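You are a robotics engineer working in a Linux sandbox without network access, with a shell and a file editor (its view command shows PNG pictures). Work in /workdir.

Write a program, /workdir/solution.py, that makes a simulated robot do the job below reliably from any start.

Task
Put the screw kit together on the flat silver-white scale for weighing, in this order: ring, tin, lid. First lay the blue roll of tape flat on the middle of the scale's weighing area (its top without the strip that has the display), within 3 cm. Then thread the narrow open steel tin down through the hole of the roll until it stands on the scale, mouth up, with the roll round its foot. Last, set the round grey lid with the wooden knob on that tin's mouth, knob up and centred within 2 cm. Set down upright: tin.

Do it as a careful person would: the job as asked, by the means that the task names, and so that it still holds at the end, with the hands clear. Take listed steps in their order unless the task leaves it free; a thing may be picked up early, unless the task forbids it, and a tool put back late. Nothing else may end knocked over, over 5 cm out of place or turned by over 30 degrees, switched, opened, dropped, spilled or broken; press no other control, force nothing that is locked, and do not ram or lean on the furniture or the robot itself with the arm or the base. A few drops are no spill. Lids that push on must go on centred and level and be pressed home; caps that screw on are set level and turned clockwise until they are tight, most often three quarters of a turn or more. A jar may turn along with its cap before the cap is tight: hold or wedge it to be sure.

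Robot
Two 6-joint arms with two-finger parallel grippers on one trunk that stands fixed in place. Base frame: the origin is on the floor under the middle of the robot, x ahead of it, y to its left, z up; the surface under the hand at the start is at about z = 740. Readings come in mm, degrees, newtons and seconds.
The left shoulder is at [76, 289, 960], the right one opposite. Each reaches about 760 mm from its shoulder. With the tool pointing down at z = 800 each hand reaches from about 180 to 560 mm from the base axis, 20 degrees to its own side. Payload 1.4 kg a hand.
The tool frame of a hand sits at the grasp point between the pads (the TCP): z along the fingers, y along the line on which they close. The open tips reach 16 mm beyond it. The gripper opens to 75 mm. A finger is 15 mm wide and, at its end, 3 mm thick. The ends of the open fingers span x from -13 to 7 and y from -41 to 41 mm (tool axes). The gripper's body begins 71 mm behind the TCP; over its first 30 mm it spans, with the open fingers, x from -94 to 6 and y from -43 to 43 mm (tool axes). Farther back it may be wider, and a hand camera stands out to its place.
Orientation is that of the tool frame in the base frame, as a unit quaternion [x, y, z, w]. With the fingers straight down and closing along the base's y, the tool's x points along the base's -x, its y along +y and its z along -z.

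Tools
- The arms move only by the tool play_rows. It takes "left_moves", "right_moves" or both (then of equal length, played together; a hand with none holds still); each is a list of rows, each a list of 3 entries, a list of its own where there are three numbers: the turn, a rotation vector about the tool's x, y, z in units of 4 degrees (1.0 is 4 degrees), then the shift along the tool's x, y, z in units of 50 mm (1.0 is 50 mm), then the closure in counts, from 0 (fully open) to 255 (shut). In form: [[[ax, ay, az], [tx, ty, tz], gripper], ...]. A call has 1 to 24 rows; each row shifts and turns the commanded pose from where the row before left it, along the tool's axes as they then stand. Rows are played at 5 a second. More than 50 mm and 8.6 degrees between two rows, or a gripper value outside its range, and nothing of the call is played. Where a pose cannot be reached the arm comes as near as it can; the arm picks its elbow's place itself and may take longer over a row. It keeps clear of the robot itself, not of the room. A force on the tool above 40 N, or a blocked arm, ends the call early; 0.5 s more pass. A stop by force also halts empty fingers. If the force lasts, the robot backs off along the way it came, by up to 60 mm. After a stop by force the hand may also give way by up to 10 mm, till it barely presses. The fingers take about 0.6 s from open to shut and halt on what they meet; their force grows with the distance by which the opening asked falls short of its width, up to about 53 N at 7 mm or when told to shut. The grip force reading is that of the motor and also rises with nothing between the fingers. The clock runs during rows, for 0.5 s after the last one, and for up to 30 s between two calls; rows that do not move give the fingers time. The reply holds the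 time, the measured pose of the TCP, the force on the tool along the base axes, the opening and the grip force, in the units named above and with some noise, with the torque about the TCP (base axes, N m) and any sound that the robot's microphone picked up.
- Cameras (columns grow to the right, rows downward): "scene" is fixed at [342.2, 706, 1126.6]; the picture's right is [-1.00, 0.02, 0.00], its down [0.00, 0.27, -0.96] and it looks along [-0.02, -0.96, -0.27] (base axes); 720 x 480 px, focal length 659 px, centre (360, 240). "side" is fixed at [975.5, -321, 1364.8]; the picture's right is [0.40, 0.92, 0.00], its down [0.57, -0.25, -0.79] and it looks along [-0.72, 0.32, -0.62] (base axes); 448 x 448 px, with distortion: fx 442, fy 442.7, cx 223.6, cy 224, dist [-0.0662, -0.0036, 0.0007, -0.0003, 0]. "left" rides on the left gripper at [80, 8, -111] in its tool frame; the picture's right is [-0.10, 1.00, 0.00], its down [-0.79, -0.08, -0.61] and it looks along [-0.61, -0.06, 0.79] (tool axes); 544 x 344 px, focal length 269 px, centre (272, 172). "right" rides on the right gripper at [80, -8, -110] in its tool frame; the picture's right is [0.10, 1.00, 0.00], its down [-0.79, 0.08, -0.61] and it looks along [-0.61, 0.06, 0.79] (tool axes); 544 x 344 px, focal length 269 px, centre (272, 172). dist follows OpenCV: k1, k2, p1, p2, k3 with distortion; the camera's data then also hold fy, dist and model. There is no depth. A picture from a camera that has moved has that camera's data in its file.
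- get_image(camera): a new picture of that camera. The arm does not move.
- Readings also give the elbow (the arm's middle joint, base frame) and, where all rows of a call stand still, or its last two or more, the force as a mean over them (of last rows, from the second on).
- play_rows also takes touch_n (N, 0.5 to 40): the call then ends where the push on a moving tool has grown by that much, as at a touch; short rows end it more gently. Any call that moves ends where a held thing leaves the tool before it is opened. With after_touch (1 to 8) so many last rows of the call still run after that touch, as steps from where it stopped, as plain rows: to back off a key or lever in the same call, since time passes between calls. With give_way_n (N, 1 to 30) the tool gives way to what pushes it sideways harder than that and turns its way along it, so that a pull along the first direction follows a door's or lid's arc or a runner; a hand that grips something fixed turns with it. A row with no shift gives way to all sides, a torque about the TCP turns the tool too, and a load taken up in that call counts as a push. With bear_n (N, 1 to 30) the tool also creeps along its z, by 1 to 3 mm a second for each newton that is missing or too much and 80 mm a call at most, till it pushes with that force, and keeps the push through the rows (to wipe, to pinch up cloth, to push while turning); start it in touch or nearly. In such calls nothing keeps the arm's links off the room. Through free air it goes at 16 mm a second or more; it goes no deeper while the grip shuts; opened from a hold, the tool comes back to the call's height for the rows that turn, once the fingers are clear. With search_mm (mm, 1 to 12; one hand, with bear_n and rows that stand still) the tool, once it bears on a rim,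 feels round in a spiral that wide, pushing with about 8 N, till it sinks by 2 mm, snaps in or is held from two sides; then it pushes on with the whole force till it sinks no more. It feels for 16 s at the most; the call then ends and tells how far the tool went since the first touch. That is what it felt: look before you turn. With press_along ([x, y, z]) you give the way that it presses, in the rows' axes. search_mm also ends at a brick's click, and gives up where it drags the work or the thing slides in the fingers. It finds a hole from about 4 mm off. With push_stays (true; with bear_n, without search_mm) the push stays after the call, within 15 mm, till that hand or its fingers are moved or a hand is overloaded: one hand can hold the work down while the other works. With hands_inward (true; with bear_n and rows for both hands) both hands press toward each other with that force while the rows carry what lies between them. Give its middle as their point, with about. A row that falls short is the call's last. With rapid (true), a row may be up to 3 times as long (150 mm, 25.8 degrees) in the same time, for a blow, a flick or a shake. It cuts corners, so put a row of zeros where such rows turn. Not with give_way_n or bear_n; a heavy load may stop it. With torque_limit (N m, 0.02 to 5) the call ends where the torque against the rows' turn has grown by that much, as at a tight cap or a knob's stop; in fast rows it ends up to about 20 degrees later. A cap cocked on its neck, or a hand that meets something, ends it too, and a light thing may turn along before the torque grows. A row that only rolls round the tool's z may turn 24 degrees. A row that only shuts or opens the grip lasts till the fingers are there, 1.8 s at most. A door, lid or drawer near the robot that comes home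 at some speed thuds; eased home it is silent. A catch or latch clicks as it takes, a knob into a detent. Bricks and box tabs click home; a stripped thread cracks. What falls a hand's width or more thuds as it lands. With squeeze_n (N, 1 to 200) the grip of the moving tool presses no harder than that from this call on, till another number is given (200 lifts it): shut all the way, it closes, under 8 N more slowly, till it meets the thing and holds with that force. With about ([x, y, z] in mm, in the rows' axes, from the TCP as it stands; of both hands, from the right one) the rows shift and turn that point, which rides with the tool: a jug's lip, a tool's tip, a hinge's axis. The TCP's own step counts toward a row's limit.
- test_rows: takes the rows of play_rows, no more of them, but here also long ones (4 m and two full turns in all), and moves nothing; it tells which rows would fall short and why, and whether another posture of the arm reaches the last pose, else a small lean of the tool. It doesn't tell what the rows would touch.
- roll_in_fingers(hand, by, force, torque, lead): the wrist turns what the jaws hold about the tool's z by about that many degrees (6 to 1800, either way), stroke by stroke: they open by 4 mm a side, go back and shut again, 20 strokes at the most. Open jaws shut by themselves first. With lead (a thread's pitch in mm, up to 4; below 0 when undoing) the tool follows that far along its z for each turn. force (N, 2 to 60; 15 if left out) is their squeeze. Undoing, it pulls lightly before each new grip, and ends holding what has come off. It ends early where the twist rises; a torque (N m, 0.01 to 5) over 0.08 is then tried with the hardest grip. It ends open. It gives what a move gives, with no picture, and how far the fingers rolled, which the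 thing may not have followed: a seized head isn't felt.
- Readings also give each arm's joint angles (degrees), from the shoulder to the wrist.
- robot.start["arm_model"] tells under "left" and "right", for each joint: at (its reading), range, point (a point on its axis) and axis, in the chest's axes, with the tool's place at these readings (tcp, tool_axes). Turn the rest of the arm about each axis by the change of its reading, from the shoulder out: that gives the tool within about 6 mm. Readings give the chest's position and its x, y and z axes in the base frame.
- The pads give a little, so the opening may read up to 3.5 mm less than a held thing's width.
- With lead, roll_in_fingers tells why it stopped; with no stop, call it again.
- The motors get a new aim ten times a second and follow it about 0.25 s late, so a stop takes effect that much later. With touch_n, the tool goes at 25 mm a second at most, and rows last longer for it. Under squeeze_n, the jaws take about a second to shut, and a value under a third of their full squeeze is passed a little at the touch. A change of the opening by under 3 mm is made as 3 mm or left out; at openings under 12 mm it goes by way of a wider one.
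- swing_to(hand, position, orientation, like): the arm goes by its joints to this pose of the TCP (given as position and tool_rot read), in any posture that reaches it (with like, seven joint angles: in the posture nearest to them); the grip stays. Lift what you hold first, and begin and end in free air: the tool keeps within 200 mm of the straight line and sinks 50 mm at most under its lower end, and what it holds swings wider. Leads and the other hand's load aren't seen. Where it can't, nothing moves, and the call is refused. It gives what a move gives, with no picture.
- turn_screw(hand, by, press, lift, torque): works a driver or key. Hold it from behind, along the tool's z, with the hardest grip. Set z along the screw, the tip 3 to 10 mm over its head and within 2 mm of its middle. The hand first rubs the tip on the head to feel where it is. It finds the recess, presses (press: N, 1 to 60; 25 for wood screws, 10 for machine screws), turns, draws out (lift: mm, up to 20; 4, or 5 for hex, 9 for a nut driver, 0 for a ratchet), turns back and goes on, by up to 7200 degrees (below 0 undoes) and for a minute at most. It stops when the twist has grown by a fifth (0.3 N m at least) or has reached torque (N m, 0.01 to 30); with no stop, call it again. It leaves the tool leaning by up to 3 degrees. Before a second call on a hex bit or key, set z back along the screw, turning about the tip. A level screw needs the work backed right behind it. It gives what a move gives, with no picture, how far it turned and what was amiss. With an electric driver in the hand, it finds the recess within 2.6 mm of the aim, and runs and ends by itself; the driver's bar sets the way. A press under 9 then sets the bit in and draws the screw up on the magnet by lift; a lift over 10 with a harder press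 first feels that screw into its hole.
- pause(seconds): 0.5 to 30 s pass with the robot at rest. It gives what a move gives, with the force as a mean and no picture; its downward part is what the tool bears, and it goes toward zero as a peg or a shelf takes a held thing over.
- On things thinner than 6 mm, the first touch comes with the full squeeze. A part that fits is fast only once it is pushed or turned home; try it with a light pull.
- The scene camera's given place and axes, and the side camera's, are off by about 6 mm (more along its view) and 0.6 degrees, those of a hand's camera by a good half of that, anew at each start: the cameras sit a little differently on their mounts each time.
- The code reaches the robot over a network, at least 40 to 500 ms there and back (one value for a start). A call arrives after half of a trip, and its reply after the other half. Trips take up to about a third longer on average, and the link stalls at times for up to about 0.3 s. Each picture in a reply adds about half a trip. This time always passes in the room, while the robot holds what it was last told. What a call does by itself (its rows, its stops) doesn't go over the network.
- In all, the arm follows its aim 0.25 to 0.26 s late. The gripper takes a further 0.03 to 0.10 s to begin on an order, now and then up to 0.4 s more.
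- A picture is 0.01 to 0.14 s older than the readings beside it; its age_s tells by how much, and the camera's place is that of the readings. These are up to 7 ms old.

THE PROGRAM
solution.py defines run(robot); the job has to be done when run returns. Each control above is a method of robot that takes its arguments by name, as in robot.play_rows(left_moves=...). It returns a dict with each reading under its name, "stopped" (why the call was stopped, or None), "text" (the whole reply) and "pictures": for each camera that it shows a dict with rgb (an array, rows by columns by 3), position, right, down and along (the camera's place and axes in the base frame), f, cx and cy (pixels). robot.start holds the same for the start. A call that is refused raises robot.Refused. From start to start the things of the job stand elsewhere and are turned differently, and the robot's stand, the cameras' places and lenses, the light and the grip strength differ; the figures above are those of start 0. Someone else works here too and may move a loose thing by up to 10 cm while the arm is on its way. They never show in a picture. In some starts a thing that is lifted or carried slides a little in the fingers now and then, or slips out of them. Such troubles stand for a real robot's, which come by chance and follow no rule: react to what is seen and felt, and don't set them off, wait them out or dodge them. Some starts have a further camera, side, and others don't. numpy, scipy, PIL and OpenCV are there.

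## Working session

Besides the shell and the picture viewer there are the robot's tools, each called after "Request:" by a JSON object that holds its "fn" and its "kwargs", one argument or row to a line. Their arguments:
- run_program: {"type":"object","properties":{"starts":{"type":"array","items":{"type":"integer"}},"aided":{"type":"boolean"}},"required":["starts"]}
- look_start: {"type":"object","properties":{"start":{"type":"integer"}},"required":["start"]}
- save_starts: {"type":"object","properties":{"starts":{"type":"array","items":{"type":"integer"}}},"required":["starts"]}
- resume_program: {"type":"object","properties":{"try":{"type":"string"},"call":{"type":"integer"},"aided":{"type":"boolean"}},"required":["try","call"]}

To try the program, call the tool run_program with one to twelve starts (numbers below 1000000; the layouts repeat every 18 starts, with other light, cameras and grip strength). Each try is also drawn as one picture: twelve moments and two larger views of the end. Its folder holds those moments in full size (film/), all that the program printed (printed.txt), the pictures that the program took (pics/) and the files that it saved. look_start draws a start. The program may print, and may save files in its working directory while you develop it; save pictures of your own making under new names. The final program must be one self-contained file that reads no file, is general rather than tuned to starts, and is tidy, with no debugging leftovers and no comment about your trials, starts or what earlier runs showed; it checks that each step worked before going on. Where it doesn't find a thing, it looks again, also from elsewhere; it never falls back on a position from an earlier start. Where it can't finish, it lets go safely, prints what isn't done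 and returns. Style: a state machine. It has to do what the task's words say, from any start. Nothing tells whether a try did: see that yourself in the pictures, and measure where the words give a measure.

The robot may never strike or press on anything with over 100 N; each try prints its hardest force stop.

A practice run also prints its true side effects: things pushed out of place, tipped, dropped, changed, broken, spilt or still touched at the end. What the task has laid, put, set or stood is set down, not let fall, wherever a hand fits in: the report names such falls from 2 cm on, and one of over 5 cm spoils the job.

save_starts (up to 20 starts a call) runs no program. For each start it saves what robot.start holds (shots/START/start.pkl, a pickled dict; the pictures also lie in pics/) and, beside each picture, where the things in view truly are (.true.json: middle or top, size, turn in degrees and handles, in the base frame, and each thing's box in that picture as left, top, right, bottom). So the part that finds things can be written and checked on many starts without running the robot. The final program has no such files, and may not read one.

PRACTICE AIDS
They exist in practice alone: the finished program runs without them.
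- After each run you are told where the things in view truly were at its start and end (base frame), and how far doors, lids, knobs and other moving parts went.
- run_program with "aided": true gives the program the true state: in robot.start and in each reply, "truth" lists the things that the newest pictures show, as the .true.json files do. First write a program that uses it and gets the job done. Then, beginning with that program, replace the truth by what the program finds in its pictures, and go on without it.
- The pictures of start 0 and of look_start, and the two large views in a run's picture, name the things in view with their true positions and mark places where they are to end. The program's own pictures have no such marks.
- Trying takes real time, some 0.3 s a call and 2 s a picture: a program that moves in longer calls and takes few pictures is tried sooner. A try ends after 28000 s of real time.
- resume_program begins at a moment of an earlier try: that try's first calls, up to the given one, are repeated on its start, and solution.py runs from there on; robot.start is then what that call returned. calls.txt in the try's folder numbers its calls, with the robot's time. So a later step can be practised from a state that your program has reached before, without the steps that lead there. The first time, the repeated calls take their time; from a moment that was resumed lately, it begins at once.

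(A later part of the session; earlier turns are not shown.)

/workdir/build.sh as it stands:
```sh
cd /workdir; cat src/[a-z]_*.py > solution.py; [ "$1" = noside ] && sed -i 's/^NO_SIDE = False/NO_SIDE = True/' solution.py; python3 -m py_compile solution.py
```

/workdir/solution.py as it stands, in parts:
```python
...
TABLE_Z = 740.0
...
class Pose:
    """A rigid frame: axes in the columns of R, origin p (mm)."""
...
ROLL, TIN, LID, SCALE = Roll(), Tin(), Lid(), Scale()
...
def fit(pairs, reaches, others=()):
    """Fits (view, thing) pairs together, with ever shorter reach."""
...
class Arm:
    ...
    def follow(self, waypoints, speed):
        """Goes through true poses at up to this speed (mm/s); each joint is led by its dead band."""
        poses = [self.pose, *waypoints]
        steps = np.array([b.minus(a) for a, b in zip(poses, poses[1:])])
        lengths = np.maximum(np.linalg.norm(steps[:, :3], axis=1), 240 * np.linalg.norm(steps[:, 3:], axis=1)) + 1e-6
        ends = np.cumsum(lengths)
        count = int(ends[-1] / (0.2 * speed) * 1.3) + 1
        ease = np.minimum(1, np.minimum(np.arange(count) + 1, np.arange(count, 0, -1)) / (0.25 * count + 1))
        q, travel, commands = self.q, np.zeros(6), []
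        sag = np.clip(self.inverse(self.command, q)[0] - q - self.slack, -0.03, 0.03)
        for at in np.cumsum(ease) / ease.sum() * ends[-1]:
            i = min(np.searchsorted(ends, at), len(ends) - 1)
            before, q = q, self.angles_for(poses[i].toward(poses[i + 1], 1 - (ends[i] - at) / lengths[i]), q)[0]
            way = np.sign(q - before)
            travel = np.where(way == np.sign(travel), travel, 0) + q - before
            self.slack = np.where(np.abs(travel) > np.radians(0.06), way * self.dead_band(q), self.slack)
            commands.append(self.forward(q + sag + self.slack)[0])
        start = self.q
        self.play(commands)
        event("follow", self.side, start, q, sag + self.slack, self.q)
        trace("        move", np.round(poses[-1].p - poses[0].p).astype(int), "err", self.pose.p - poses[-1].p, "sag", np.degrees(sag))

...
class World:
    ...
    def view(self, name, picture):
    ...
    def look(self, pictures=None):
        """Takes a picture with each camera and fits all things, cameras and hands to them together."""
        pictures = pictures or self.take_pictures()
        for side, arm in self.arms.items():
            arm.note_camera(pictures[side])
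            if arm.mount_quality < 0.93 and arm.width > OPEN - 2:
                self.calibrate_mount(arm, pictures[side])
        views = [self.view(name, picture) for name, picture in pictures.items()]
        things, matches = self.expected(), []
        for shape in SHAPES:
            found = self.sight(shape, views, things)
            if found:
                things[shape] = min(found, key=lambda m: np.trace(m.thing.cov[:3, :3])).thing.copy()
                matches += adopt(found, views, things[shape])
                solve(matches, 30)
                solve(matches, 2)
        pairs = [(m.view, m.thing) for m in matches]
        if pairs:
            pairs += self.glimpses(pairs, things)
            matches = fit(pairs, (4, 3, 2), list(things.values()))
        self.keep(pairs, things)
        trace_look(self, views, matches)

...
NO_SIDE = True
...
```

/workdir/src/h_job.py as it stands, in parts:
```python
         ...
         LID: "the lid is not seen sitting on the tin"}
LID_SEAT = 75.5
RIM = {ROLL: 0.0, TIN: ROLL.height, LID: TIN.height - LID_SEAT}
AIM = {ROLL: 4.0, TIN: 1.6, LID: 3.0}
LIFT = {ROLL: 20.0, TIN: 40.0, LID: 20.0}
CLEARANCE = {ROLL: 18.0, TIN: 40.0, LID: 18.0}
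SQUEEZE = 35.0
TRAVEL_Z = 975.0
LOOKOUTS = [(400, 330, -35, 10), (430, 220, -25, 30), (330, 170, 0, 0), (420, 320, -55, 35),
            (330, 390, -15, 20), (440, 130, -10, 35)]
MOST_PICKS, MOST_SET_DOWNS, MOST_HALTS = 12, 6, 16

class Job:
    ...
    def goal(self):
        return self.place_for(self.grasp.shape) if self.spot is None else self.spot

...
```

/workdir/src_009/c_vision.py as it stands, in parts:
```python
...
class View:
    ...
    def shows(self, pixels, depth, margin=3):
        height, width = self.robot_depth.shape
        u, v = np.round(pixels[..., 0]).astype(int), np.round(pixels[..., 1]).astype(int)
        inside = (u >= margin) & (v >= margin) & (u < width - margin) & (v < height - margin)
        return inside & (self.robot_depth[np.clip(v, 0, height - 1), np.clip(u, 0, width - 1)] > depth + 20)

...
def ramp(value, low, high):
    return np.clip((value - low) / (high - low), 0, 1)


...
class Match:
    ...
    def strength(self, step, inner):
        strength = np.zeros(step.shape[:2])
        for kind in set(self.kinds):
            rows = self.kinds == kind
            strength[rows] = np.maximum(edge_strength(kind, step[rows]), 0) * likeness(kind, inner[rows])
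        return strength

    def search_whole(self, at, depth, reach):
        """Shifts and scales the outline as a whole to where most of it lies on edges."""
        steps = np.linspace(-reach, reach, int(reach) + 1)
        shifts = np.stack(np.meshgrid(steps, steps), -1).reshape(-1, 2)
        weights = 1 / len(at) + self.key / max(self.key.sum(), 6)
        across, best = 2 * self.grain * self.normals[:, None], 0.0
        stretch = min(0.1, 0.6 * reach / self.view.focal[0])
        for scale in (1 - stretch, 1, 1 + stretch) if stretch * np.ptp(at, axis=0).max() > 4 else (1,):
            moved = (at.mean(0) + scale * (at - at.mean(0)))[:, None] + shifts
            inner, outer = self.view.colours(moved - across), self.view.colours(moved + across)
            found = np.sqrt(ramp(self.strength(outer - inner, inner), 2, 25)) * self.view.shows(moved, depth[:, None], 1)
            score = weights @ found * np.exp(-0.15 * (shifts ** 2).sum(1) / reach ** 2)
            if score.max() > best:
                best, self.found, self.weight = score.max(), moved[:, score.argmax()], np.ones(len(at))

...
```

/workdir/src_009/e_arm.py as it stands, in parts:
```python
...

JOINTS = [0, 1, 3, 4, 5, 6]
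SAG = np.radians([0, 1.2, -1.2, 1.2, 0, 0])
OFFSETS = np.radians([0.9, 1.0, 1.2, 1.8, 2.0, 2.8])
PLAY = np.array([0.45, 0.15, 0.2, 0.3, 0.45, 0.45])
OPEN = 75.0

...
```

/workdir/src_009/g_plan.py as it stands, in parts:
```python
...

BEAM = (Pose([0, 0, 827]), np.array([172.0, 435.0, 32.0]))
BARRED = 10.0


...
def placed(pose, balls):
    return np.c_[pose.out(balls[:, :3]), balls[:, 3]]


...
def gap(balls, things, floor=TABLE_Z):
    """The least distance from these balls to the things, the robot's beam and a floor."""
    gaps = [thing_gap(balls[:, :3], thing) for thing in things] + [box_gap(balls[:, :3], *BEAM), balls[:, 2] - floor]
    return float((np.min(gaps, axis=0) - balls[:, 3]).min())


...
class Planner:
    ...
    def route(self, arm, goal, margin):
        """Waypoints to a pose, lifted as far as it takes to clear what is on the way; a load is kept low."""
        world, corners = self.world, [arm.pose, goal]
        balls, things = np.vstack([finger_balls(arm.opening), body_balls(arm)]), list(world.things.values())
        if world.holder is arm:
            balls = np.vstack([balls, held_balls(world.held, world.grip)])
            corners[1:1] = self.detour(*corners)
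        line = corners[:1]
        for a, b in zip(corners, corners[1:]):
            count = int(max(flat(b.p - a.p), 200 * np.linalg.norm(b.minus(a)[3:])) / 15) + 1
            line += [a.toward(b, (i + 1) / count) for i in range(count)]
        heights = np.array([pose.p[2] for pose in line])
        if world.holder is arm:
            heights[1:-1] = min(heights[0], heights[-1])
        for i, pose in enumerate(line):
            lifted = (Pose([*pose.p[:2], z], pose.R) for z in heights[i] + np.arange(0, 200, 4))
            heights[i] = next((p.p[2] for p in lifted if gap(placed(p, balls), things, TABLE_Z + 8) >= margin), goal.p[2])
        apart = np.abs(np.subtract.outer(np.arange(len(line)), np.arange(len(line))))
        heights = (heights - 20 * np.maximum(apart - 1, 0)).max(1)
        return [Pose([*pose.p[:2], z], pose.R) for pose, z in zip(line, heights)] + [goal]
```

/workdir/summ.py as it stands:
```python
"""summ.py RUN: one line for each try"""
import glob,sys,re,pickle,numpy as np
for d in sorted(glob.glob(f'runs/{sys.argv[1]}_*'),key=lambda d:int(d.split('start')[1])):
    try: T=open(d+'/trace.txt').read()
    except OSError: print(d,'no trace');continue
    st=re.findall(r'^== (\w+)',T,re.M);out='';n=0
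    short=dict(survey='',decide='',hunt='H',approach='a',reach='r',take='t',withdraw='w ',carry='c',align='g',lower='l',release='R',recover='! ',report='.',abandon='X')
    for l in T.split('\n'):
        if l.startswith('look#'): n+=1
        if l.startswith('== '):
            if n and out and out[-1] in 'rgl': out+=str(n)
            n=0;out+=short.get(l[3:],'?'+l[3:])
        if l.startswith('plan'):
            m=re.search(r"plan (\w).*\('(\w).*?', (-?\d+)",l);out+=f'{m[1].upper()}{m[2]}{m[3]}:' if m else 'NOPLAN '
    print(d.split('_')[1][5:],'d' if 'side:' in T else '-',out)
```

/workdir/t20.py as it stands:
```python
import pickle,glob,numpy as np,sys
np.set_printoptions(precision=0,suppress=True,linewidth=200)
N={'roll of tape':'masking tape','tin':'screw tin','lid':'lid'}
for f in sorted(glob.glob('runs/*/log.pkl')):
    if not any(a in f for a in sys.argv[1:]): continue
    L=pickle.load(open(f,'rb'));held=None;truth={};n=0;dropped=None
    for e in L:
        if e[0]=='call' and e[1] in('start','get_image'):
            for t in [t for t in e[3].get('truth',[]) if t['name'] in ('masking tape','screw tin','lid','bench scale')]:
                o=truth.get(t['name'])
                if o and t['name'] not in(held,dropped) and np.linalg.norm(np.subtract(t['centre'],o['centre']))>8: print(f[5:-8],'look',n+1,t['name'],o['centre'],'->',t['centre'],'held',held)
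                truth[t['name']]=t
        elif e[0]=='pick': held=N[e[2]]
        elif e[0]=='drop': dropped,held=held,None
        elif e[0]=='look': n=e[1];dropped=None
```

Request:
{"fn": "run_program", "kwargs": {
  "starts": [47,48,49,50,51,52,53,54,55,56,57,58],
  "aided": true
}}

```text
start 47: the program ran to its end; ended at 171 s after 142 calls; force stops 0; side effects: none; picture: runs/010_start47/film.png
truly, at the start (base frame, mm): masking tape middle [398.0, 0.0, 752.0], turned -36.0 degrees; bench scale pan top [648.0, 20.0, 758.0], turned -90.0 degrees; screw tin middle [398.0, 304.0, 785.0], turned -110.0 degrees; lid middle [380.0, -150.0, 762.0], turned -90.0 degrees; bench scale tare button middle [544.0, -35.0, 759.0], slid to -0.0 (shut 0.0, open 2.0)
truly, at the end (base frame, mm): masking tape middle [648.0, 18.0, 770.0], turned -3.0 degrees; bench scale pan top [648.0, 20.0, 758.0], turned -90.0 degrees; screw tin middle [646.0, 17.0, 803.0], turned -136.0 degrees; lid middle [647.0, 20.0, 855.0], turned -60.0 degrees; short beech rail middle [709.0, 321.0, 749.0], turned 0.0 degrees; bench scale tare button middle [544.0, -35.0, 759.0], slid to -0.0 (shut 0.0, open 2.0); short beech rail middle [720.0, 403.0, 749.0], turned -1.0 degrees; blue crate middle [765.0, -360.0, 825.0], turned 0.0 degrees; short beech rail middle [718.0, 239.0, 749.0], turned -2.0 degrees; short beech rail middle [727.0, 485.0, 749.0], turned 1.0 degrees; bench scale middle [630.0, 20.0, 749.0], turned -90.0 degrees
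truly, parts that move: bench scale tare button slides from 0 (shut) to 2 (open) mm: -0 at the start, -0 to -0 on the way, -0 at the end
Done: roll, tin and lid are on the scale.

start 48: the program ran to its end; ended at 195 s after 152 calls; force stops 0; side effects: none; picture: runs/010_start48/film.png
truly, at the start (base frame, mm): masking tape middle [330.0, -38.0, 752.0], turned -5.0 degrees; bench scale pan top [598.0, -30.0, 758.0], turned -90.0 degrees; screw tin middle [280.0, 186.0, 785.0], turned 38.0 degrees; lid middle [330.0, -200.0, 762.0], turned -90.0 degrees; bench scale tare button middle [494.0, -85.0, 759.0], slid to -0.0 (shut 0.0, open 2.0); bench scale middle [580.0, -30.0, 749.0], turned -90.0 degrees; short beech rail middle [668.0, 189.0, 749.0], turned -2.0 degrees; short beech rail middle [659.0, 271.0, 749.0], turned 0.0 degrees
truly, at the end (base frame, mm): masking tape middle [599.0, -31.0, 770.0], turned -32.0 degrees; bench scale pan top [598.0, -30.0, 758.0], turned -90.0 degrees; screw tin middle [599.0, -30.0, 803.0], turned 0.0 degrees; lid middle [599.0, -30.0, 855.0], turned -61.0 degrees; short beech rail middle [659.0, 271.0, 749.0], turned 0.0 degrees; short beech rail middle [670.0, 353.0, 749.0], turned -1.0 degrees; bench scale tare button middle [494.0, -85.0, 759.0], slid to -0.0 (shut 0.0, open 2.0); blue crate middle [715.0, -410.0, 825.0], turned 0.0 degrees; short beech rail middle [668.0, 189.0, 749.0], turned -2.0 degrees; short beech rail middle [677.0, 435.0, 749.0], turned 1.0 degrees; bench scale middle [580.0, -30.0, 749.0], turned -90.0 degrees
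truly, parts that move: bench scale tare button slides from 0 (shut) to 2 (open) mm: -0 at the start, -0 to -0 on the way, -0 at the end
Done: roll, tin and lid are on the scale.

start 49: the program ran to its end; ended at 141 s after 142 calls; force stops 0; side effects: none; picture: runs/010_start49/film.png
truly, at the start (base frame, mm): masking tape middle [340.0, 61.0, 752.0], turned 35.0 degrees; bench scale pan top [648.0, 70.0, 758.0], turned -90.0 degrees; screw tin middle [420.0, 345.0, 785.0], turned -97.0 degrees; lid middle [380.0, -100.0, 762.0], turned -90.0 degrees; bench scale tare button middle [544.0, 15.0, 759.0], slid to -0.0 (shut 0.0, open 2.0); bench scale middle [630.0, 70.0, 749.0], turned -90.0 degrees
truly, at the end (base frame, mm): masking tape middle [649.0, 68.0, 770.0], turned 59.0 degrees; bench scale pan top [648.0, 70.0, 758.0], turned -90.0 degrees; screw tin middle [649.0, 68.0, 803.0], turned -105.0 degrees; lid middle [651.0, 69.0, 855.0], turned -60.0 degrees; short beech rail middle [709.0, 371.0, 749.0], turned 0.0 degrees; short beech rail middle [720.0, 453.0, 749.0], turned -1.0 degrees; bench scale tare button middle [544.0, 15.0, 759.0], slid to -0.0 (shut 0.0, open 2.0); short beech rail middle [718.0, 289.0, 749.0], turned -2.0 degrees; blue crate middle [765.0, -310.0, 825.0], turned 0.0 degrees; short beech rail middle [727.0, 535.0, 749.0], turned 1.0 degrees; bench scale middle [630.0, 70.0, 749.0], turned -90.0 degrees; lane A step key middle [740.0, -555.0, 835.0], slid to -0.0 (shut 0.0, open 5.0)
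truly, parts that move: bench scale tare button slides from 0 (shut) to 2 (open) mm: -0 at the start, -0 to -0 on the way, -0 at the end; lane A step key slides from 0 (shut) to 5 (open) mm: -0 at the start, -0 to -0 on the way, -0 at the end
Done: roll, tin and lid are on the scale.

start 50: the program ran to its end; ended at 165 s after 146 calls; force stops 0; side effects: none; picture: runs/010_start50/film.png
truly, at the start (base frame, mm): masking tape middle [397.0, -20.0, 752.0], turned 130.0 degrees; bench scale pan top [648.0, -30.0, 758.0], turned -90.0 degrees; screw tin middle [431.0, 120.0, 785.0], turned -97.0 degrees; lid middle [380.0, -200.0, 762.0], turned -90.0 degrees; bench scale tare button middle [544.0, -85.0, 759.0], slid to -0.0 (shut 0.0, open 2.0); bench scale middle [630.0, -30.0, 749.0], turned -90.0 degrees
truly, at the end (base frame, mm): masking tape middle [649.0, -32.0, 770.0], turned 101.0 degrees; bench scale pan top [648.0, -30.0, 758.0], turned -90.0 degrees; screw tin middle [650.0, -30.0, 803.0], turned -126.0 degrees; lid middle [652.0, -32.0, 855.0], turned -113.0 degrees; short beech rail middle [709.0, 271.0, 749.0], turned 0.0 degrees; short beech rail middle [720.0, 353.0, 749.0], turned -1.0 degrees; bench scale tare button middle [544.0, -85.0, 759.0], slid to -0.0 (shut 0.0, open 2.0); short beech rail middle [718.0, 189.0, 749.0], turned -2.0 degrees; blue crate middle [765.0, -410.0, 825.0], turned 0.0 degrees; short beech rail middle [727.0, 435.0, 749.0], turned 1.0 degrees; bench scale middle [630.0, -30.0, 749.0], turned -90.0 degrees
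truly, parts that move: bench scale tare button slides from 0 (shut) to 2 (open) mm: -0 at the start, -0 to -0 on the way, -0 at the end
Done: roll, tin and lid are on the scale.

start 51: the program ran to its end; ended at 167 s after 137 calls; force stops 0; side effects: none; picture: runs/010_start51/film.png
truly, at the start (base frame, mm): masking tape middle [342.0, 107.0, 752.0], turned 177.0 degrees; bench scale pan top [598.0, 20.0, 758.0], turned -90.0 degrees; screw tin middle [475.0, 180.0, 785.0], turned 8.0 degrees; lid middle [330.0, -150.0, 762.0], turned -90.0 degrees; bench scale tare button middle [494.0, -35.0, 759.0], slid to -0.0 (shut 0.0, open 2.0); bench scale middle [580.0, 20.0, 749.0], turned -90.0 degrees; short beech rail middle [668.0, 239.0, 749.0], turned -2.0 degrees; short beech rail middle [659.0, 321.0, 749.0], turned 0.0 degrees; short beech rail middle [670.0, 403.0, 749.0], turned -1.0 degrees
truly, at the end (base frame, mm): masking tape middle [600.0, 20.0, 770.0], turned 154.0 degrees; bench scale pan top [598.0, 20.0, 758.0], turned -90.0 degrees; screw tin middle [599.0, 20.0, 803.0], turned -4.0 degrees; lid middle [601.0, 22.0, 855.0], turned -58.0 degrees; short beech rail middle [659.0, 321.0, 749.0], turned 0.0 degrees; bench scale tare button middle [494.0, -35.0, 759.0], slid to -0.0 (shut 0.0, open 2.0); short beech rail middle [670.0, 403.0, 749.0], turned -1.0 degrees; short beech rail middle [668.0, 239.0, 749.0], turned -2.0 degrees; blue crate middle [715.0, -360.0, 825.0], turned 0.0 degrees; short beech rail middle [677.0, 485.0, 749.0], turned 1.0 degrees; bench scale middle [580.0, 20.0, 749.0], turned -90.0 degrees
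truly, parts that move: bench scale tare button slides from 0 (shut) to 2 (open) mm: -0 at the start, -0 to -0 on the way, -0 at the end
Done: roll, tin and lid are on the scale.

start 52: the program ran to its end; ended at 169 s after 134 calls; force stops 0; side effects: none; picture: runs/010_start52/film.png
truly, at the start (base frame, mm): masking tape middle [432.0, 31.0, 752.0], turned 117.0 degrees; bench scale pan top [698.0, 20.0, 758.0], turned -90.0 degrees; screw tin middle [451.0, 212.0, 785.0], turned -51.0 degrees; lid middle [430.0, -150.0, 762.0], turned -90.0 degrees; bench scale tare button middle [594.0, -35.0, 759.0], slid to -0.0 (shut 0.0, open 2.0); bench scale middle [680.0, 20.0, 749.0], turned -90.0 degrees
truly, at the end (base frame, mm): masking tape middle [686.0, 24.0, 770.0], turned 106.0 degrees; bench scale pan top [698.0, 20.0, 758.0], turned -90.0 degrees; screw tin middle [687.0, 24.0, 803.0], turned -46.0 degrees; lid middle [690.0, 25.0, 855.0], turned -62.0 degrees; short beech rail middle [759.0, 321.0, 749.0], turned 0.0 degrees; bench scale tare button middle [594.0, -35.0, 759.0], slid to -0.0 (shut 0.0, open 2.0); short beech rail middle [770.0, 403.0, 749.0], turned -1.0 degrees; short beech rail middle [768.0, 239.0, 749.0], turned -2.0 degrees; blue crate middle [815.0, -360.0, 825.0], turned 0.0 degrees; short beech rail middle [777.0, 485.0, 749.0], turned 1.0 degrees; bench scale middle [680.0, 20.0, 749.0], turned -90.0 degrees
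truly, parts that move: bench scale tare button slides from 0 (shut) to 2 (open) mm: -0 at the start, -0 to -0 on the way, -0 at the end
Done: roll, tin and lid are on the scale.

start 53: the program ran to its end; ended at 152 s after 156 calls; force stops 0; side effects: none; picture: runs/010_start53/film.png
truly, at the start (base frame, mm): masking tape middle [331.0, 0.0, 752.0], turned 124.0 degrees; bench scale pan top [598.0, -30.0, 758.0], turned -90.0 degrees; screw tin middle [407.0, 205.0, 785.0], turned 35.0 degrees; lid middle [330.0, -200.0, 762.0], turned -90.0 degrees; bench scale tare button middle [494.0, -85.0, 759.0], slid to -0.0 (shut 0.0, open 2.0); short beech rail middle [659.0, 271.0, 749.0], turned 0.0 degrees; short beech rail middle [668.0, 189.0, 749.0], turned -2.0 degrees; bench scale middle [580.0, -30.0, 749.0], turned -90.0 degrees; short beech rail middle [670.0, 353.0, 749.0], turned -1.0 degrees
truly, at the end (base frame, mm): masking tape middle [598.0, -30.0, 770.0], turned 101.0 degrees; bench scale pan top [598.0, -30.0, 758.0], turned -90.0 degrees; screw tin middle [601.0, -32.0, 803.0], turned 39.0 degrees; lid middle [601.0, -31.0, 855.0], turned -59.0 degrees; short beech rail middle [659.0, 271.0, 749.0], turned 0.0 degrees; short beech rail middle [670.0, 353.0, 749.0], turned -1.0 degrees; bench scale tare button middle [494.0, -85.0, 759.0], slid to -0.0 (shut 0.0, open 2.0); short beech rail middle [668.0, 189.0, 749.0], turned -2.0 degrees; blue crate middle [715.0, -410.0, 825.0], turned 0.0 degrees; short beech rail middle [677.0, 435.0, 749.0], turned 1.0 degrees; bench scale middle [580.0, -30.0, 749.0], turned -90.0 degrees
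truly, parts that move: bench scale tare button slides from 0 (shut) to 2 (open) mm: -0 at the start, -0 to -0 on the way, -0 at the end
Done: roll, tin and lid are on the scale.

start 54: the program ran to its end; ended at 154 s after 154 calls; force stops 0; side effects: none; picture: runs/010_start54/film.png
truly, at the start (base frame, mm): masking tape middle [308.0, -64.0, 752.0], turned -75.0 degrees; bench scale pan top [598.0, -30.0, 758.0], turned -90.0 degrees; screw tin middle [343.0, 77.0, 785.0], turned 77.0 degrees; lid middle [330.0, -200.0, 762.0], turned -90.0 degrees; bench scale tare button middle [494.0, -85.0, 759.0], slid to -0.0 (shut 0.0, open 2.0); bench scale middle [580.0, -30.0, 749.0], turned -90.0 degrees; short beech rail middle [668.0, 189.0, 749.0], turned -2.0 degrees; short beech rail middle [659.0, 271.0, 749.0], turned 0.0 degrees
truly, at the end (base frame, mm): masking tape middle [598.0, -31.0, 770.0], turned -93.0 degrees; bench scale pan top [598.0, -30.0, 758.0], turned -90.0 degrees; screw tin middle [599.0, -32.0, 803.0], turned 50.0 degrees; lid middle [602.0, -33.0, 855.0], turned -59.0 degrees; short beech rail middle [659.0, 271.0, 749.0], turned 0.0 degrees; short beech rail middle [670.0, 353.0, 749.0], turned -1.0 degrees; bench scale tare button middle [494.0, -85.0, 759.0], slid to -0.0 (shut 0.0, open 2.0); short beech rail middle [668.0, 189.0, 749.0], turned -2.0 degrees; blue crate middle [715.0, -410.0, 825.0], turned 0.0 degrees; short beech rail middle [677.0, 435.0, 749.0], turned 1.0 degrees; bench scale middle [580.0, -30.0, 749.0], turned -90.0 degrees
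truly, parts that move: bench scale tare button slides from 0 (shut) to 2 (open) mm: -0 at the start, -0 to -0 on the way, -0 at the end
Done: roll, tin and lid are on the scale.

start 55: the program ran to its end; ended at 178 s after 141 calls; force stops 0; side effects: none; picture: runs/010_start55/film.png
truly, at the start (base frame, mm): masking tape middle [366.0, 121.0, 752.0], turned -179.0 degrees; bench scale pan top [598.0, 70.0, 758.0], turned -90.0 degrees; screw tin middle [439.0, 315.0, 785.0], turned -136.0 degrees; lid middle [330.0, -100.0, 762.0], turned -90.0 degrees; bench scale tare button middle [494.0, 15.0, 759.0], slid to -0.0 (shut 0.0, open 2.0); bench scale middle [580.0, 70.0, 749.0], turned -90.0 degrees; short beech rail middle [668.0, 289.0, 749.0], turned -2.0 degrees; short beech rail middle [659.0, 371.0, 749.0], turned 0.0 degrees
truly, at the end (base frame, mm): masking tape middle [595.0, 69.0, 770.0], turned -161.0 degrees; bench scale pan top [598.0, 70.0, 758.0], turned -90.0 degrees; screw tin middle [597.0, 68.0, 803.0], turned -160.0 degrees; lid middle [599.0, 68.0, 855.0], turned -58.0 degrees; short beech rail middle [659.0, 371.0, 749.0], turned 0.0 degrees; bench scale tare button middle [494.0, 15.0, 759.0], slid to -0.0 (shut 0.0, open 2.0); short beech rail middle [670.0, 453.0, 749.0], turned -1.0 degrees; short beech rail middle [668.0, 289.0, 749.0], turned -2.0 degrees; blue crate middle [715.0, -310.0, 825.0], turned 0.0 degrees; short beech rail middle [677.0, 535.0, 749.0], turned 1.0 degrees; bench scale middle [580.0, 70.0, 749.0], turned -90.0 degrees
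truly, parts that move: bench scale tare button slides from 0 (shut) to 2 (open) mm: -0 at the start, -0 to -0 on the way, -0 at the end
Done: roll, tin and lid are on the scale.

start 56: the program ran to its end; ended at 191 s after 141 calls; force stops 0; side effects: none; picture: runs/010_start56/film.png
truly, at the start (base frame, mm): masking tape middle [306.0, -7.0, 752.0], turned -162.0 degrees; bench scale pan top [598.0, 20.0, 758.0], turned -90.0 degrees; screw tin middle [377.0, 270.0, 785.0], turned -139.0 degrees; lid middle [330.0, -150.0, 762.0], turned -90.0 degrees; bench scale tare button middle [494.0, -35.0, 759.0], slid to -0.0 (shut 0.0, open 2.0); bench scale middle [580.0, 20.0, 749.0], turned -90.0 degrees; short beech rail middle [668.0, 239.0, 749.0], turned -2.0 degrees; short beech rail middle [659.0, 321.0, 749.0], turned 0.0 degrees
truly, at the end (base frame, mm): masking tape middle [600.0, 19.0, 770.0], turned -127.0 degrees; bench scale pan top [598.0, 20.0, 758.0], turned -90.0 degrees; screw tin middle [601.0, 19.0, 803.0], turned -178.0 degrees; lid middle [603.0, 20.0, 855.0], turned -59.0 degrees; short beech rail middle [659.0, 321.0, 749.0], turned 0.0 degrees; bench scale tare button middle [494.0, -35.0, 759.0], slid to -0.0 (shut 0.0, open 2.0); short beech rail middle [670.0, 403.0, 749.0], turned -1.0 degrees; blue crate middle [715.0, -360.0, 825.0], turned 0.0 degrees; short beech rail middle [668.0, 239.0, 749.0], turned -2.0 degrees; short beech rail middle [677.0, 485.0, 749.0], turned 1.0 degrees; bench scale middle [580.0, 20.0, 749.0], turned -90.0 degrees
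truly, parts that move: bench scale tare button slides from 0 (shut) to 2 (open) mm: -0 at the start, -0 to -0 on the way, -0 at the end
Done: roll, tin and lid are on the scale.

start 57: the program ran to its end; ended at 163 s after 148 calls; force stops 0; side effects: none; picture: runs/010_start57/film.png
truly, at the start (base frame, mm): masking tape middle [427.0, -60.0, 752.0], turned -32.0 degrees; bench scale pan top [648.0, -30.0, 758.0], turned -90.0 degrees; screw tin middle [471.0, 120.0, 785.0], turned 69.0 degrees; lid middle [380.0, -200.0, 762.0], turned -90.0 degrees; bench scale tare button middle [544.0, -85.0, 759.0], slid to -0.0 (shut 0.0, open 2.0); bench scale middle [630.0, -30.0, 749.0], turned -90.0 degrees
truly, at the end (base frame, mm): masking tape middle [648.0, -27.0, 770.0], turned -24.0 degrees; bench scale pan top [648.0, -30.0, 758.0], turned -90.0 degrees; screw tin middle [651.0, -27.0, 803.0], turned 49.0 degrees; lid middle [651.0, -25.0, 855.0], turned -112.0 degrees; short beech rail middle [709.0, 271.0, 749.0], turned 0.0 degrees; short beech rail middle [720.0, 353.0, 749.0], turned -1.0 degrees; bench scale tare button middle [544.0, -85.0, 759.0], slid to -0.0 (shut 0.0, open 2.0); short beech rail middle [718.0, 189.0, 749.0], turned -2.0 degrees; blue crate middle [765.0, -410.0, 825.0], turned 0.0 degrees; short beech rail middle [727.0, 435.0, 749.0], turned 1.0 degrees; bench scale middle [630.0, -30.0, 749.0], turned -90.0 degrees
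truly, parts that move: bench scale tare button slides from 0 (shut) to 2 (open) mm: -0 at the start, -0 to -0 on the way, -0 at the end
Done: roll, tin and lid are on the scale.

start 58: the program ran to its end; ended at 165 s after 139 calls; force stops 0; side effects: none; picture: runs/010_start58/film.png
truly, at the start (base frame, mm): masking tape middle [379.0, 6.0, 752.0], turned 110.0 degrees; bench scale pan top [648.0, 20.0, 758.0], turned -90.0 degrees; screw tin middle [325.0, 136.0, 785.0], turned -15.0 degrees; lid middle [380.0, -150.0, 762.0], turned -90.0 degrees; bench scale tare button middle [544.0, -35.0, 759.0], slid to -0.0 (shut 0.0, open 2.0); bench scale middle [630.0, 20.0, 749.0], turned -90.0 degrees
truly, at the end (base frame, mm): masking tape middle [649.0, 21.0, 770.0], turned 111.0 degrees; bench scale pan top [648.0, 20.0, 758.0], turned -90.0 degrees; screw tin middle [651.0, 20.0, 803.0], turned -45.0 degrees; lid middle [654.0, 21.0, 855.0], turned -61.0 degrees; short beech rail middle [709.0, 321.0, 749.0], turned 0.0 degrees; bench scale tare button middle [544.0, -35.0, 759.0], slid to -0.0 (shut 0.0, open 2.0); short beech rail middle [720.0, 403.0, 749.0], turned -1.0 degrees; blue crate middle [765.0, -360.0, 825.0], turned 0.0 degrees; short beech rail middle [718.0, 239.0, 749.0], turned -2.0 degrees; short beech rail middle [727.0, 485.0, 749.0], turned 1.0 degrees; bench scale middle [630.0, 20.0, 749.0], turned -90.0 degrees
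truly, parts that move: bench scale tare button slides from 0 (shut) to 2 (open) mm: -0 at the start, -0 to -0 on the way, -0 at the end
Done: roll, tin and lid are on the scale.
```

```bash
cd /workdir && python3 summ.py 010; python3 t18.py 010; python3 t20.py 010; bash build.sh
```

```text
47 - Rl46:ar2tcg1l1Rw Tr61:ar2tcg3l2Rw Ll52:ar2tcg1l2Rw .
48 - Rr43:ar2tcg1l1Rw Tr40:ar3tcg3l2Rw Ll49:ar2tcg1l2Rw .
49 - Rl46:ar2tcg1l1Rw Tl46:ar2tcg3l2Rw Ll49:ar2tcg1l2Rw .
50 - Rr46:ar2tcg1l1Rw Tr49:ar2tcg3l2Rw Lr52:ar2tcg1l2Rw .
51 - Rr43:ar2tcg1l1Rw Tl43:ar2tcg2l2Rw Ll43:ar2tcg1l2Rw .
52 - Rl49:ar2tcg1l1Rw Tl58:ar2tcg1l2Rw Ll58:ar2tcg1l2Rw .
53 - Rr43:ar2tcg1l1Rw Tl46:ar4tcg2l3Rw Ll46:ar3tcg1l2Rw .
54 - Rr43:aw Rr37:ar2tcg1l1Rw Tr43:ar3tcg1l2Rw Ll49:ar2tcg1l2Rw .
55 - Rl43:ar2tcg1l1Rw Tl43:ar3tcg1l2Rw Ll43:ar2tcg1l2Rw .
56 - Rl43:ar2tcg1l1Rw Tr52:ar3tcg1l2Rw Ll43:ar2tcg1l2Rw .
57 - Rr46:ar2tcg1l1Rw Tr52:ar2tcg4l2Rw Lr52:ar2tcg1l2Rw .
58 - Rl49:ar2tcg1l1Rw Tr55:ar2tcg2l2Rw Ll55:ar2tcg1l2Rw .
runs/010_start47/log.pkl
  roll left: 1 -2(T8) 1 0
  tin right: -3 10 0 0 -0 -0 0
  lid left: -1 3 -0 2 0
runs/010_start48/log.pkl
  roll right: 0 -1 -0 0
  tin right: -1 4 -1 -1 1 0 -0
  lid left: -0 3 0 1 0
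runs/010_start49/log.pkl
  roll left: -0 -0 0 -0
  tin left: -1 -2 1 -1 -0 1 1
  lid left: -1 2 0 -1 1
runs/010_start50/log.pkl
  roll right: -0 -1 1 -0
  tin right: -1 -30 1 -0 -2 2 -1
  lid right: -0 -4 -1 1 0
runs/010_start51/log.pkl
  roll right: -1 1 -1 2
  tin left: -1 -2 1 -3 3 -0
  lid left: -1 2 1 0 -0
runs/010_start52/log.pkl
  roll left: -0 -1 -0 0
  tin left: -1 -4 0 -0 1
  lid left: -0 0 1 0 0
runs/010_start53/log.pkl
  roll right: -0 -2(T6) -1 1
  tin left: -1 -3 1 -3 3 -1 -1
  lid left: -1 -6 1 2 0
runs/010_start54/log.pkl
  roll right: 0 -1 0 1
  tin right: -1 1 1 -0 0
  lid left: -1 1 0 2 0
runs/010_start55/log.pkl
  roll left: 0 -0 -0 0
  tin left: -1 -2 1 -1 1
  lid left: 0 2 -1 1 1
runs/010_start56/log.pkl
  roll left: 0 0 0 0
  tin right: -0 5 1 -1 0
  lid left: -1 2 1 1 -1
runs/010_start57/log.pkl
  roll right: -1 -3 1 -0
  tin right: -0 1 -2 2 0 -0 1 -0
  lid right: -0 -3 -2 2 -0
runs/010_start58/log.pkl
  roll left: 0 -1 0 -0
  tin right: -0 3 0 -0 -1 1
  lid left: -1 2 1 1 -1
010_start54 look 4 masking tape [308.0, -64.0, 752.0] -> [368.0, -37.0, 753.0] held None
010_start54 look 4 masking tape [368.0, -37.0, 753.0] -> [388.0, -28.0, 752.0] held None
```

View /workdir/runs/010_start48/film.png

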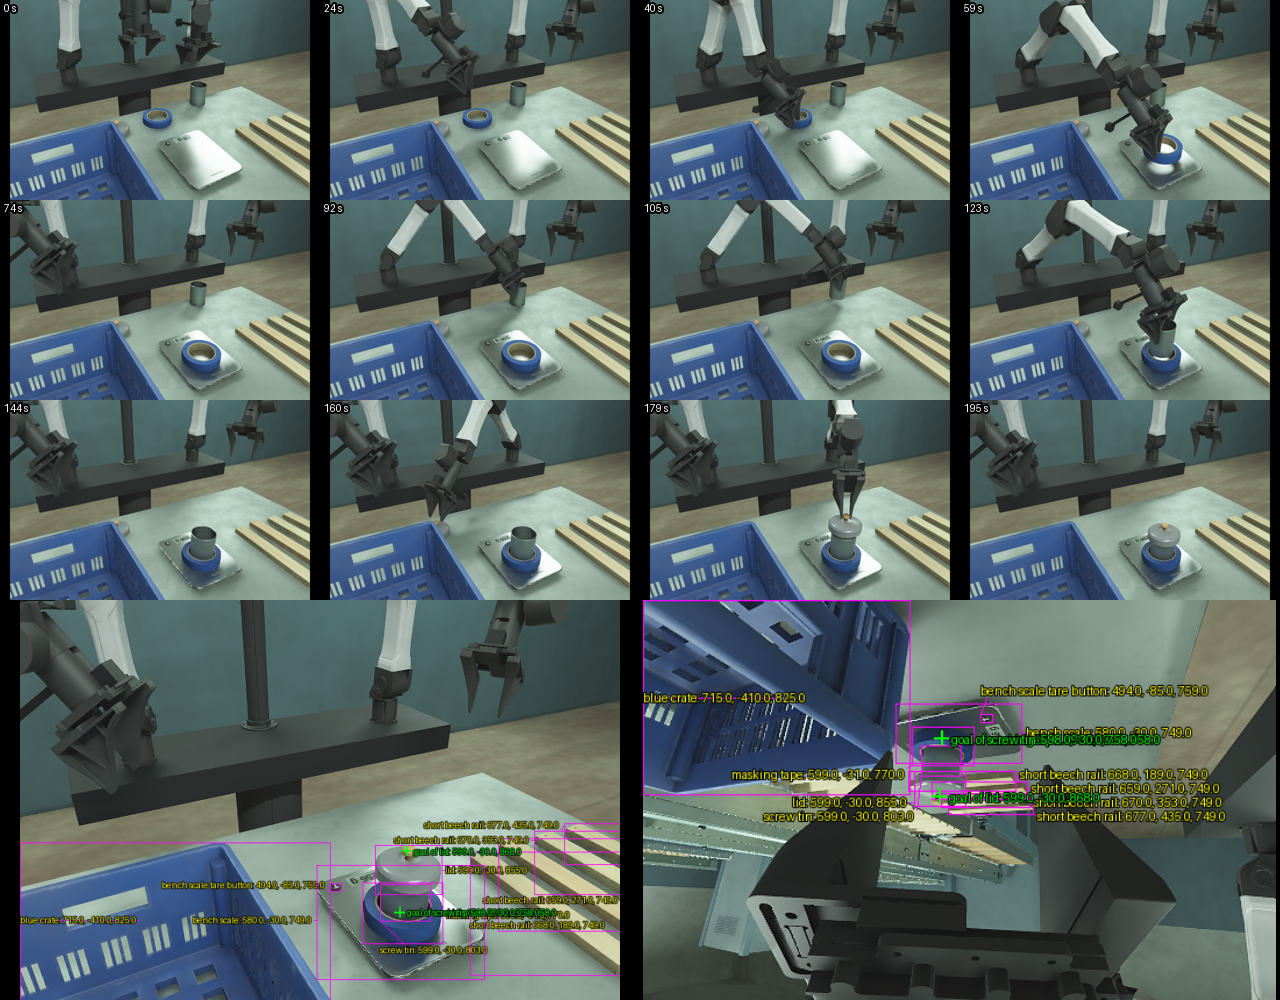

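```bash
cd /workdir && cat > final.py <<'E'
import glob,re,ast
HEAD='''"""Puts the screw kit together on the scale: the roll of tape, the tin down through it, the lid on the tin.

The outlines of the things are fitted to the pictures of all cameras at once, which also tells where the
cameras and the hands truly are. A state machine then takes one thing at a time, checks each step in new
pictures, and goes back to the first step that does not hold if a thing was moved or has slipped.
"""
'''
text=HEAD+''.join(open(f).read() for f in sorted(glob.glob('src/[a-y]_*.py')))
lines=[l for l in text.split('\n') if not re.match(r'\s*(trace|event|trace_look)\(',l) and l.strip()!='start = self.q']
text='\n'.join(lines).replace('            matches = fit(pairs, (4, 3, 2), list(things.values()))','            fit(pairs, (4, 3, 2), list(things.values()))')
open('solution.py','w').write(text)
tree=ast.parse(text)
for fn in ast.walk(tree):
    if isinstance(fn,ast.FunctionDef):
        st={n.id for n in ast.walk(fn) if isinstance(n,ast.Name) and isinstance(n.ctx,ast.Store)}|{a.arg for a in fn.args.args}
        ld={n.id for n in ast.walk(fn) if isinstance(n,ast.Name) and isinstance(n.ctx,ast.Load)}
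        if st-ld-{'_','self'}: print('unused in',fn.name,st-ld-{'_','self'})
words=re.findall(r'\w+',text)
names={n.name for n in ast.walk(tree) if isinstance(n,(ast.FunctionDef,ast.ClassDef))}|{n.id for n in ast.walk(tree) if isinstance(n,ast.Name) and isinstance(n.ctx,ast.Store)}|{n.attr for n in ast.walk(tree) if isinstance(n,ast.Attribute) and isinstance(n.ctx,ast.Store)}
print('once only:',[n for n in names if words.count(n)==1])
print('long lines:',[(i+1,len(l)) for i,l in enumerate(lines) if len(l)>120])
print('leftovers:',re.findall(r'.*(?:trace|event\(|truth|pickle|open\(|NO_SIDE|print\().*',text))
print(len(lines),'lines')
E
python3 final.py; python3 -m pyflakes solution.py 2>&1 | head -3; grep -n "#" solution.py
```

```text
unused in outline {'eye'}
unused in outline {'eye'}
once only: ['__mul__']
long lines: [(408, 121), (1229, 122)]
leftovers: ['                things[shape] = min(found, key=lambda m: np.trace(m.thing.cov[:3, :3])).thing.copy()', '                print(f"While in \'{state.__name__}\', {halt}.")', '        print("Not done: " + "; ".join(missing) + "." if missing else "Done: roll, tin and lid are on the scale.")']
1574 lines
python3.13: No module named pyflakes
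18:# ---------------------------------------------------------------- geometry
112:# ---------------------------------------------------------------- shapes
113:# An outline is a list of (kind, points, tangents, outward) in the thing's own frame, whose origin is
114:# the middle of its foot. The kind tells what the picture shows on the inner side of the edge.
276:# ---------------------------------------------------------------- pictures and fitting
490:# ---------------------------------------------------------------- finding things
650:# ---------------------------------------------------------------- arms
848:# ---------------------------------------------------------------- what is where
899:    # ------------------------------------------------------------ looking
1042:# ---------------------------------------------------------------- planning
1235:# ---------------------------------------------------------------- the job
1277:    # ------------------------------------------------------------ goals and checks
1321:    # ------------------------------------------------------------ moves that states share
1362:    # ------------------------------------------------------------ states: finding and choosing
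1408:    # ------------------------------------------------------------ states: taking
1467:    # ------------------------------------------------------------ states: setting down
1529:    # ------------------------------------------------------------ states: when something went wrong
```

```bash
cd /workdir && python3 - <<'E'
def sub(p,old,new):
    s=open(p).read();assert s.count(old)==1,(p,old);open(p,'w').write(s.replace(old,new))
sub('src/c_vision.py','''            found = np.sqrt(ramp(self.strength(outer - inner, inner), 2, 25)) * self.view.shows(moved, depth[:, None], 1)
''','''            found = np.sqrt(ramp(self.strength(outer - inner, inner), 2, 25))
            found *= self.view.shows(moved, depth[:, None], 1)
''')
sub('src/g_plan.py','''            heights[i] = next((p.p[2] for p in lifted if gap(placed(p, balls), things, TABLE_Z + 8) >= margin), goal.p[2])
''','''            clear = (p for p in lifted if gap(placed(p, balls), things, TABLE_Z + 8) >= margin)
            heights[i] = next(clear, goal).p[2]
''')
sub('src/g_plan.py','''BEAM = (Pose([0, 0, 827]), np.array([172.0, 435.0, 32.0]))
BARRED = 10.0
''','''BEAM = (Pose([0, 0, 827]), np.array([172.0, 435.0, 32.0]))  # middle and half size of the beam that bears the arms
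BARRED = 10.0  # the cost from which a pose is not used
''')
sub('src/e_arm.py','''JOINTS = [0, 1, 3, 4, 5, 6]
SAG = np.radians([0, 1.2, -1.2, 1.2, 0, 0])
OFFSETS = np.radians([0.9, 1.0, 1.2, 1.8, 2.0, 2.8])
PLAY = np.array([0.45, 0.15, 0.2, 0.3, 0.45, 0.45])
''','''JOINTS = [0, 1, 3, 4, 5, 6]  # the six of the seven readings that move
SAG = np.radians([0, 1.2, -1.2, 1.2, 0, 0])  # how far the joints give under the arm's weight
OFFSETS = np.radians([0.9, 1.0, 1.2, 1.8, 2.0, 2.8])  # how far their readings may be off
PLAY = np.array([0.45, 0.15, 0.2, 0.3, 0.45, 0.45])  # their backlash in degrees
''')
sub('src/h_job.py','''LID_SEAT = 75.5
RIM = {ROLL: 0.0, TIN: ROLL.height, LID: TIN.height - LID_SEAT}
AIM = {ROLL: 4.0, TIN: 1.6, LID: 3.0}
LIFT = {ROLL: 20.0, TIN: 40.0, LID: 20.0}
CLEARANCE = {ROLL: 18.0, TIN: 40.0, LID: 18.0}
SQUEEZE = 35.0
TRAVEL_Z = 975.0
LOOKOUTS = [(400, 330, -35, 10), (430, 220, -25, 30), (330, 170, 0, 0), (420, 320, -55, 35),
            (330, 390, -15, 20), (440, 130, -10, 35)]
''','''LID_SEAT = 75.5  # height of the seated lid's skirt above the tin's foot
RIM = {ROLL: 0.0, TIN: ROLL.height, LID: TIN.height - LID_SEAT}  # depth from the rim to be passed to the goal
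AIM = {ROLL: 4.0, TIN: 1.6, LID: 3.0}  # how well a thing is centred before it is lowered
LIFT = {ROLL: 20.0, TIN: 40.0, LID: 20.0}
CLEARANCE = {ROLL: 18.0, TIN: 40.0, LID: 18.0}
SQUEEZE = 35.0
TRAVEL_Z = 975.0
LOOKOUTS = [(400, 330, -35, 10), (430, 220, -25, 30), (330, 170, 0, 0),  # x, y, direction and pitch of the
            (420, 320, -55, 35), (330, 390, -15, 20), (440, 130, -10, 35)]  # left hand; mirrored for the right
''')
E
python3 final.py; python3 -m py_compile solution.py; cp solution.py final_v1.py
```

```text
unused in outline {'eye'}
unused in outline {'eye'}
once only: ['__mul__']
long lines: []
leftovers: ['                things[shape] = min(found, key=lambda m: np.trace(m.thing.cov[:3, :3])).thing.copy()', '                print(f"While in \'{state.__name__}\', {halt}.")', '        print("Not done: " + "; ".join(missing) + "." if missing else "Done: roll, tin and lid are on the scale.")']
1576 lines
```

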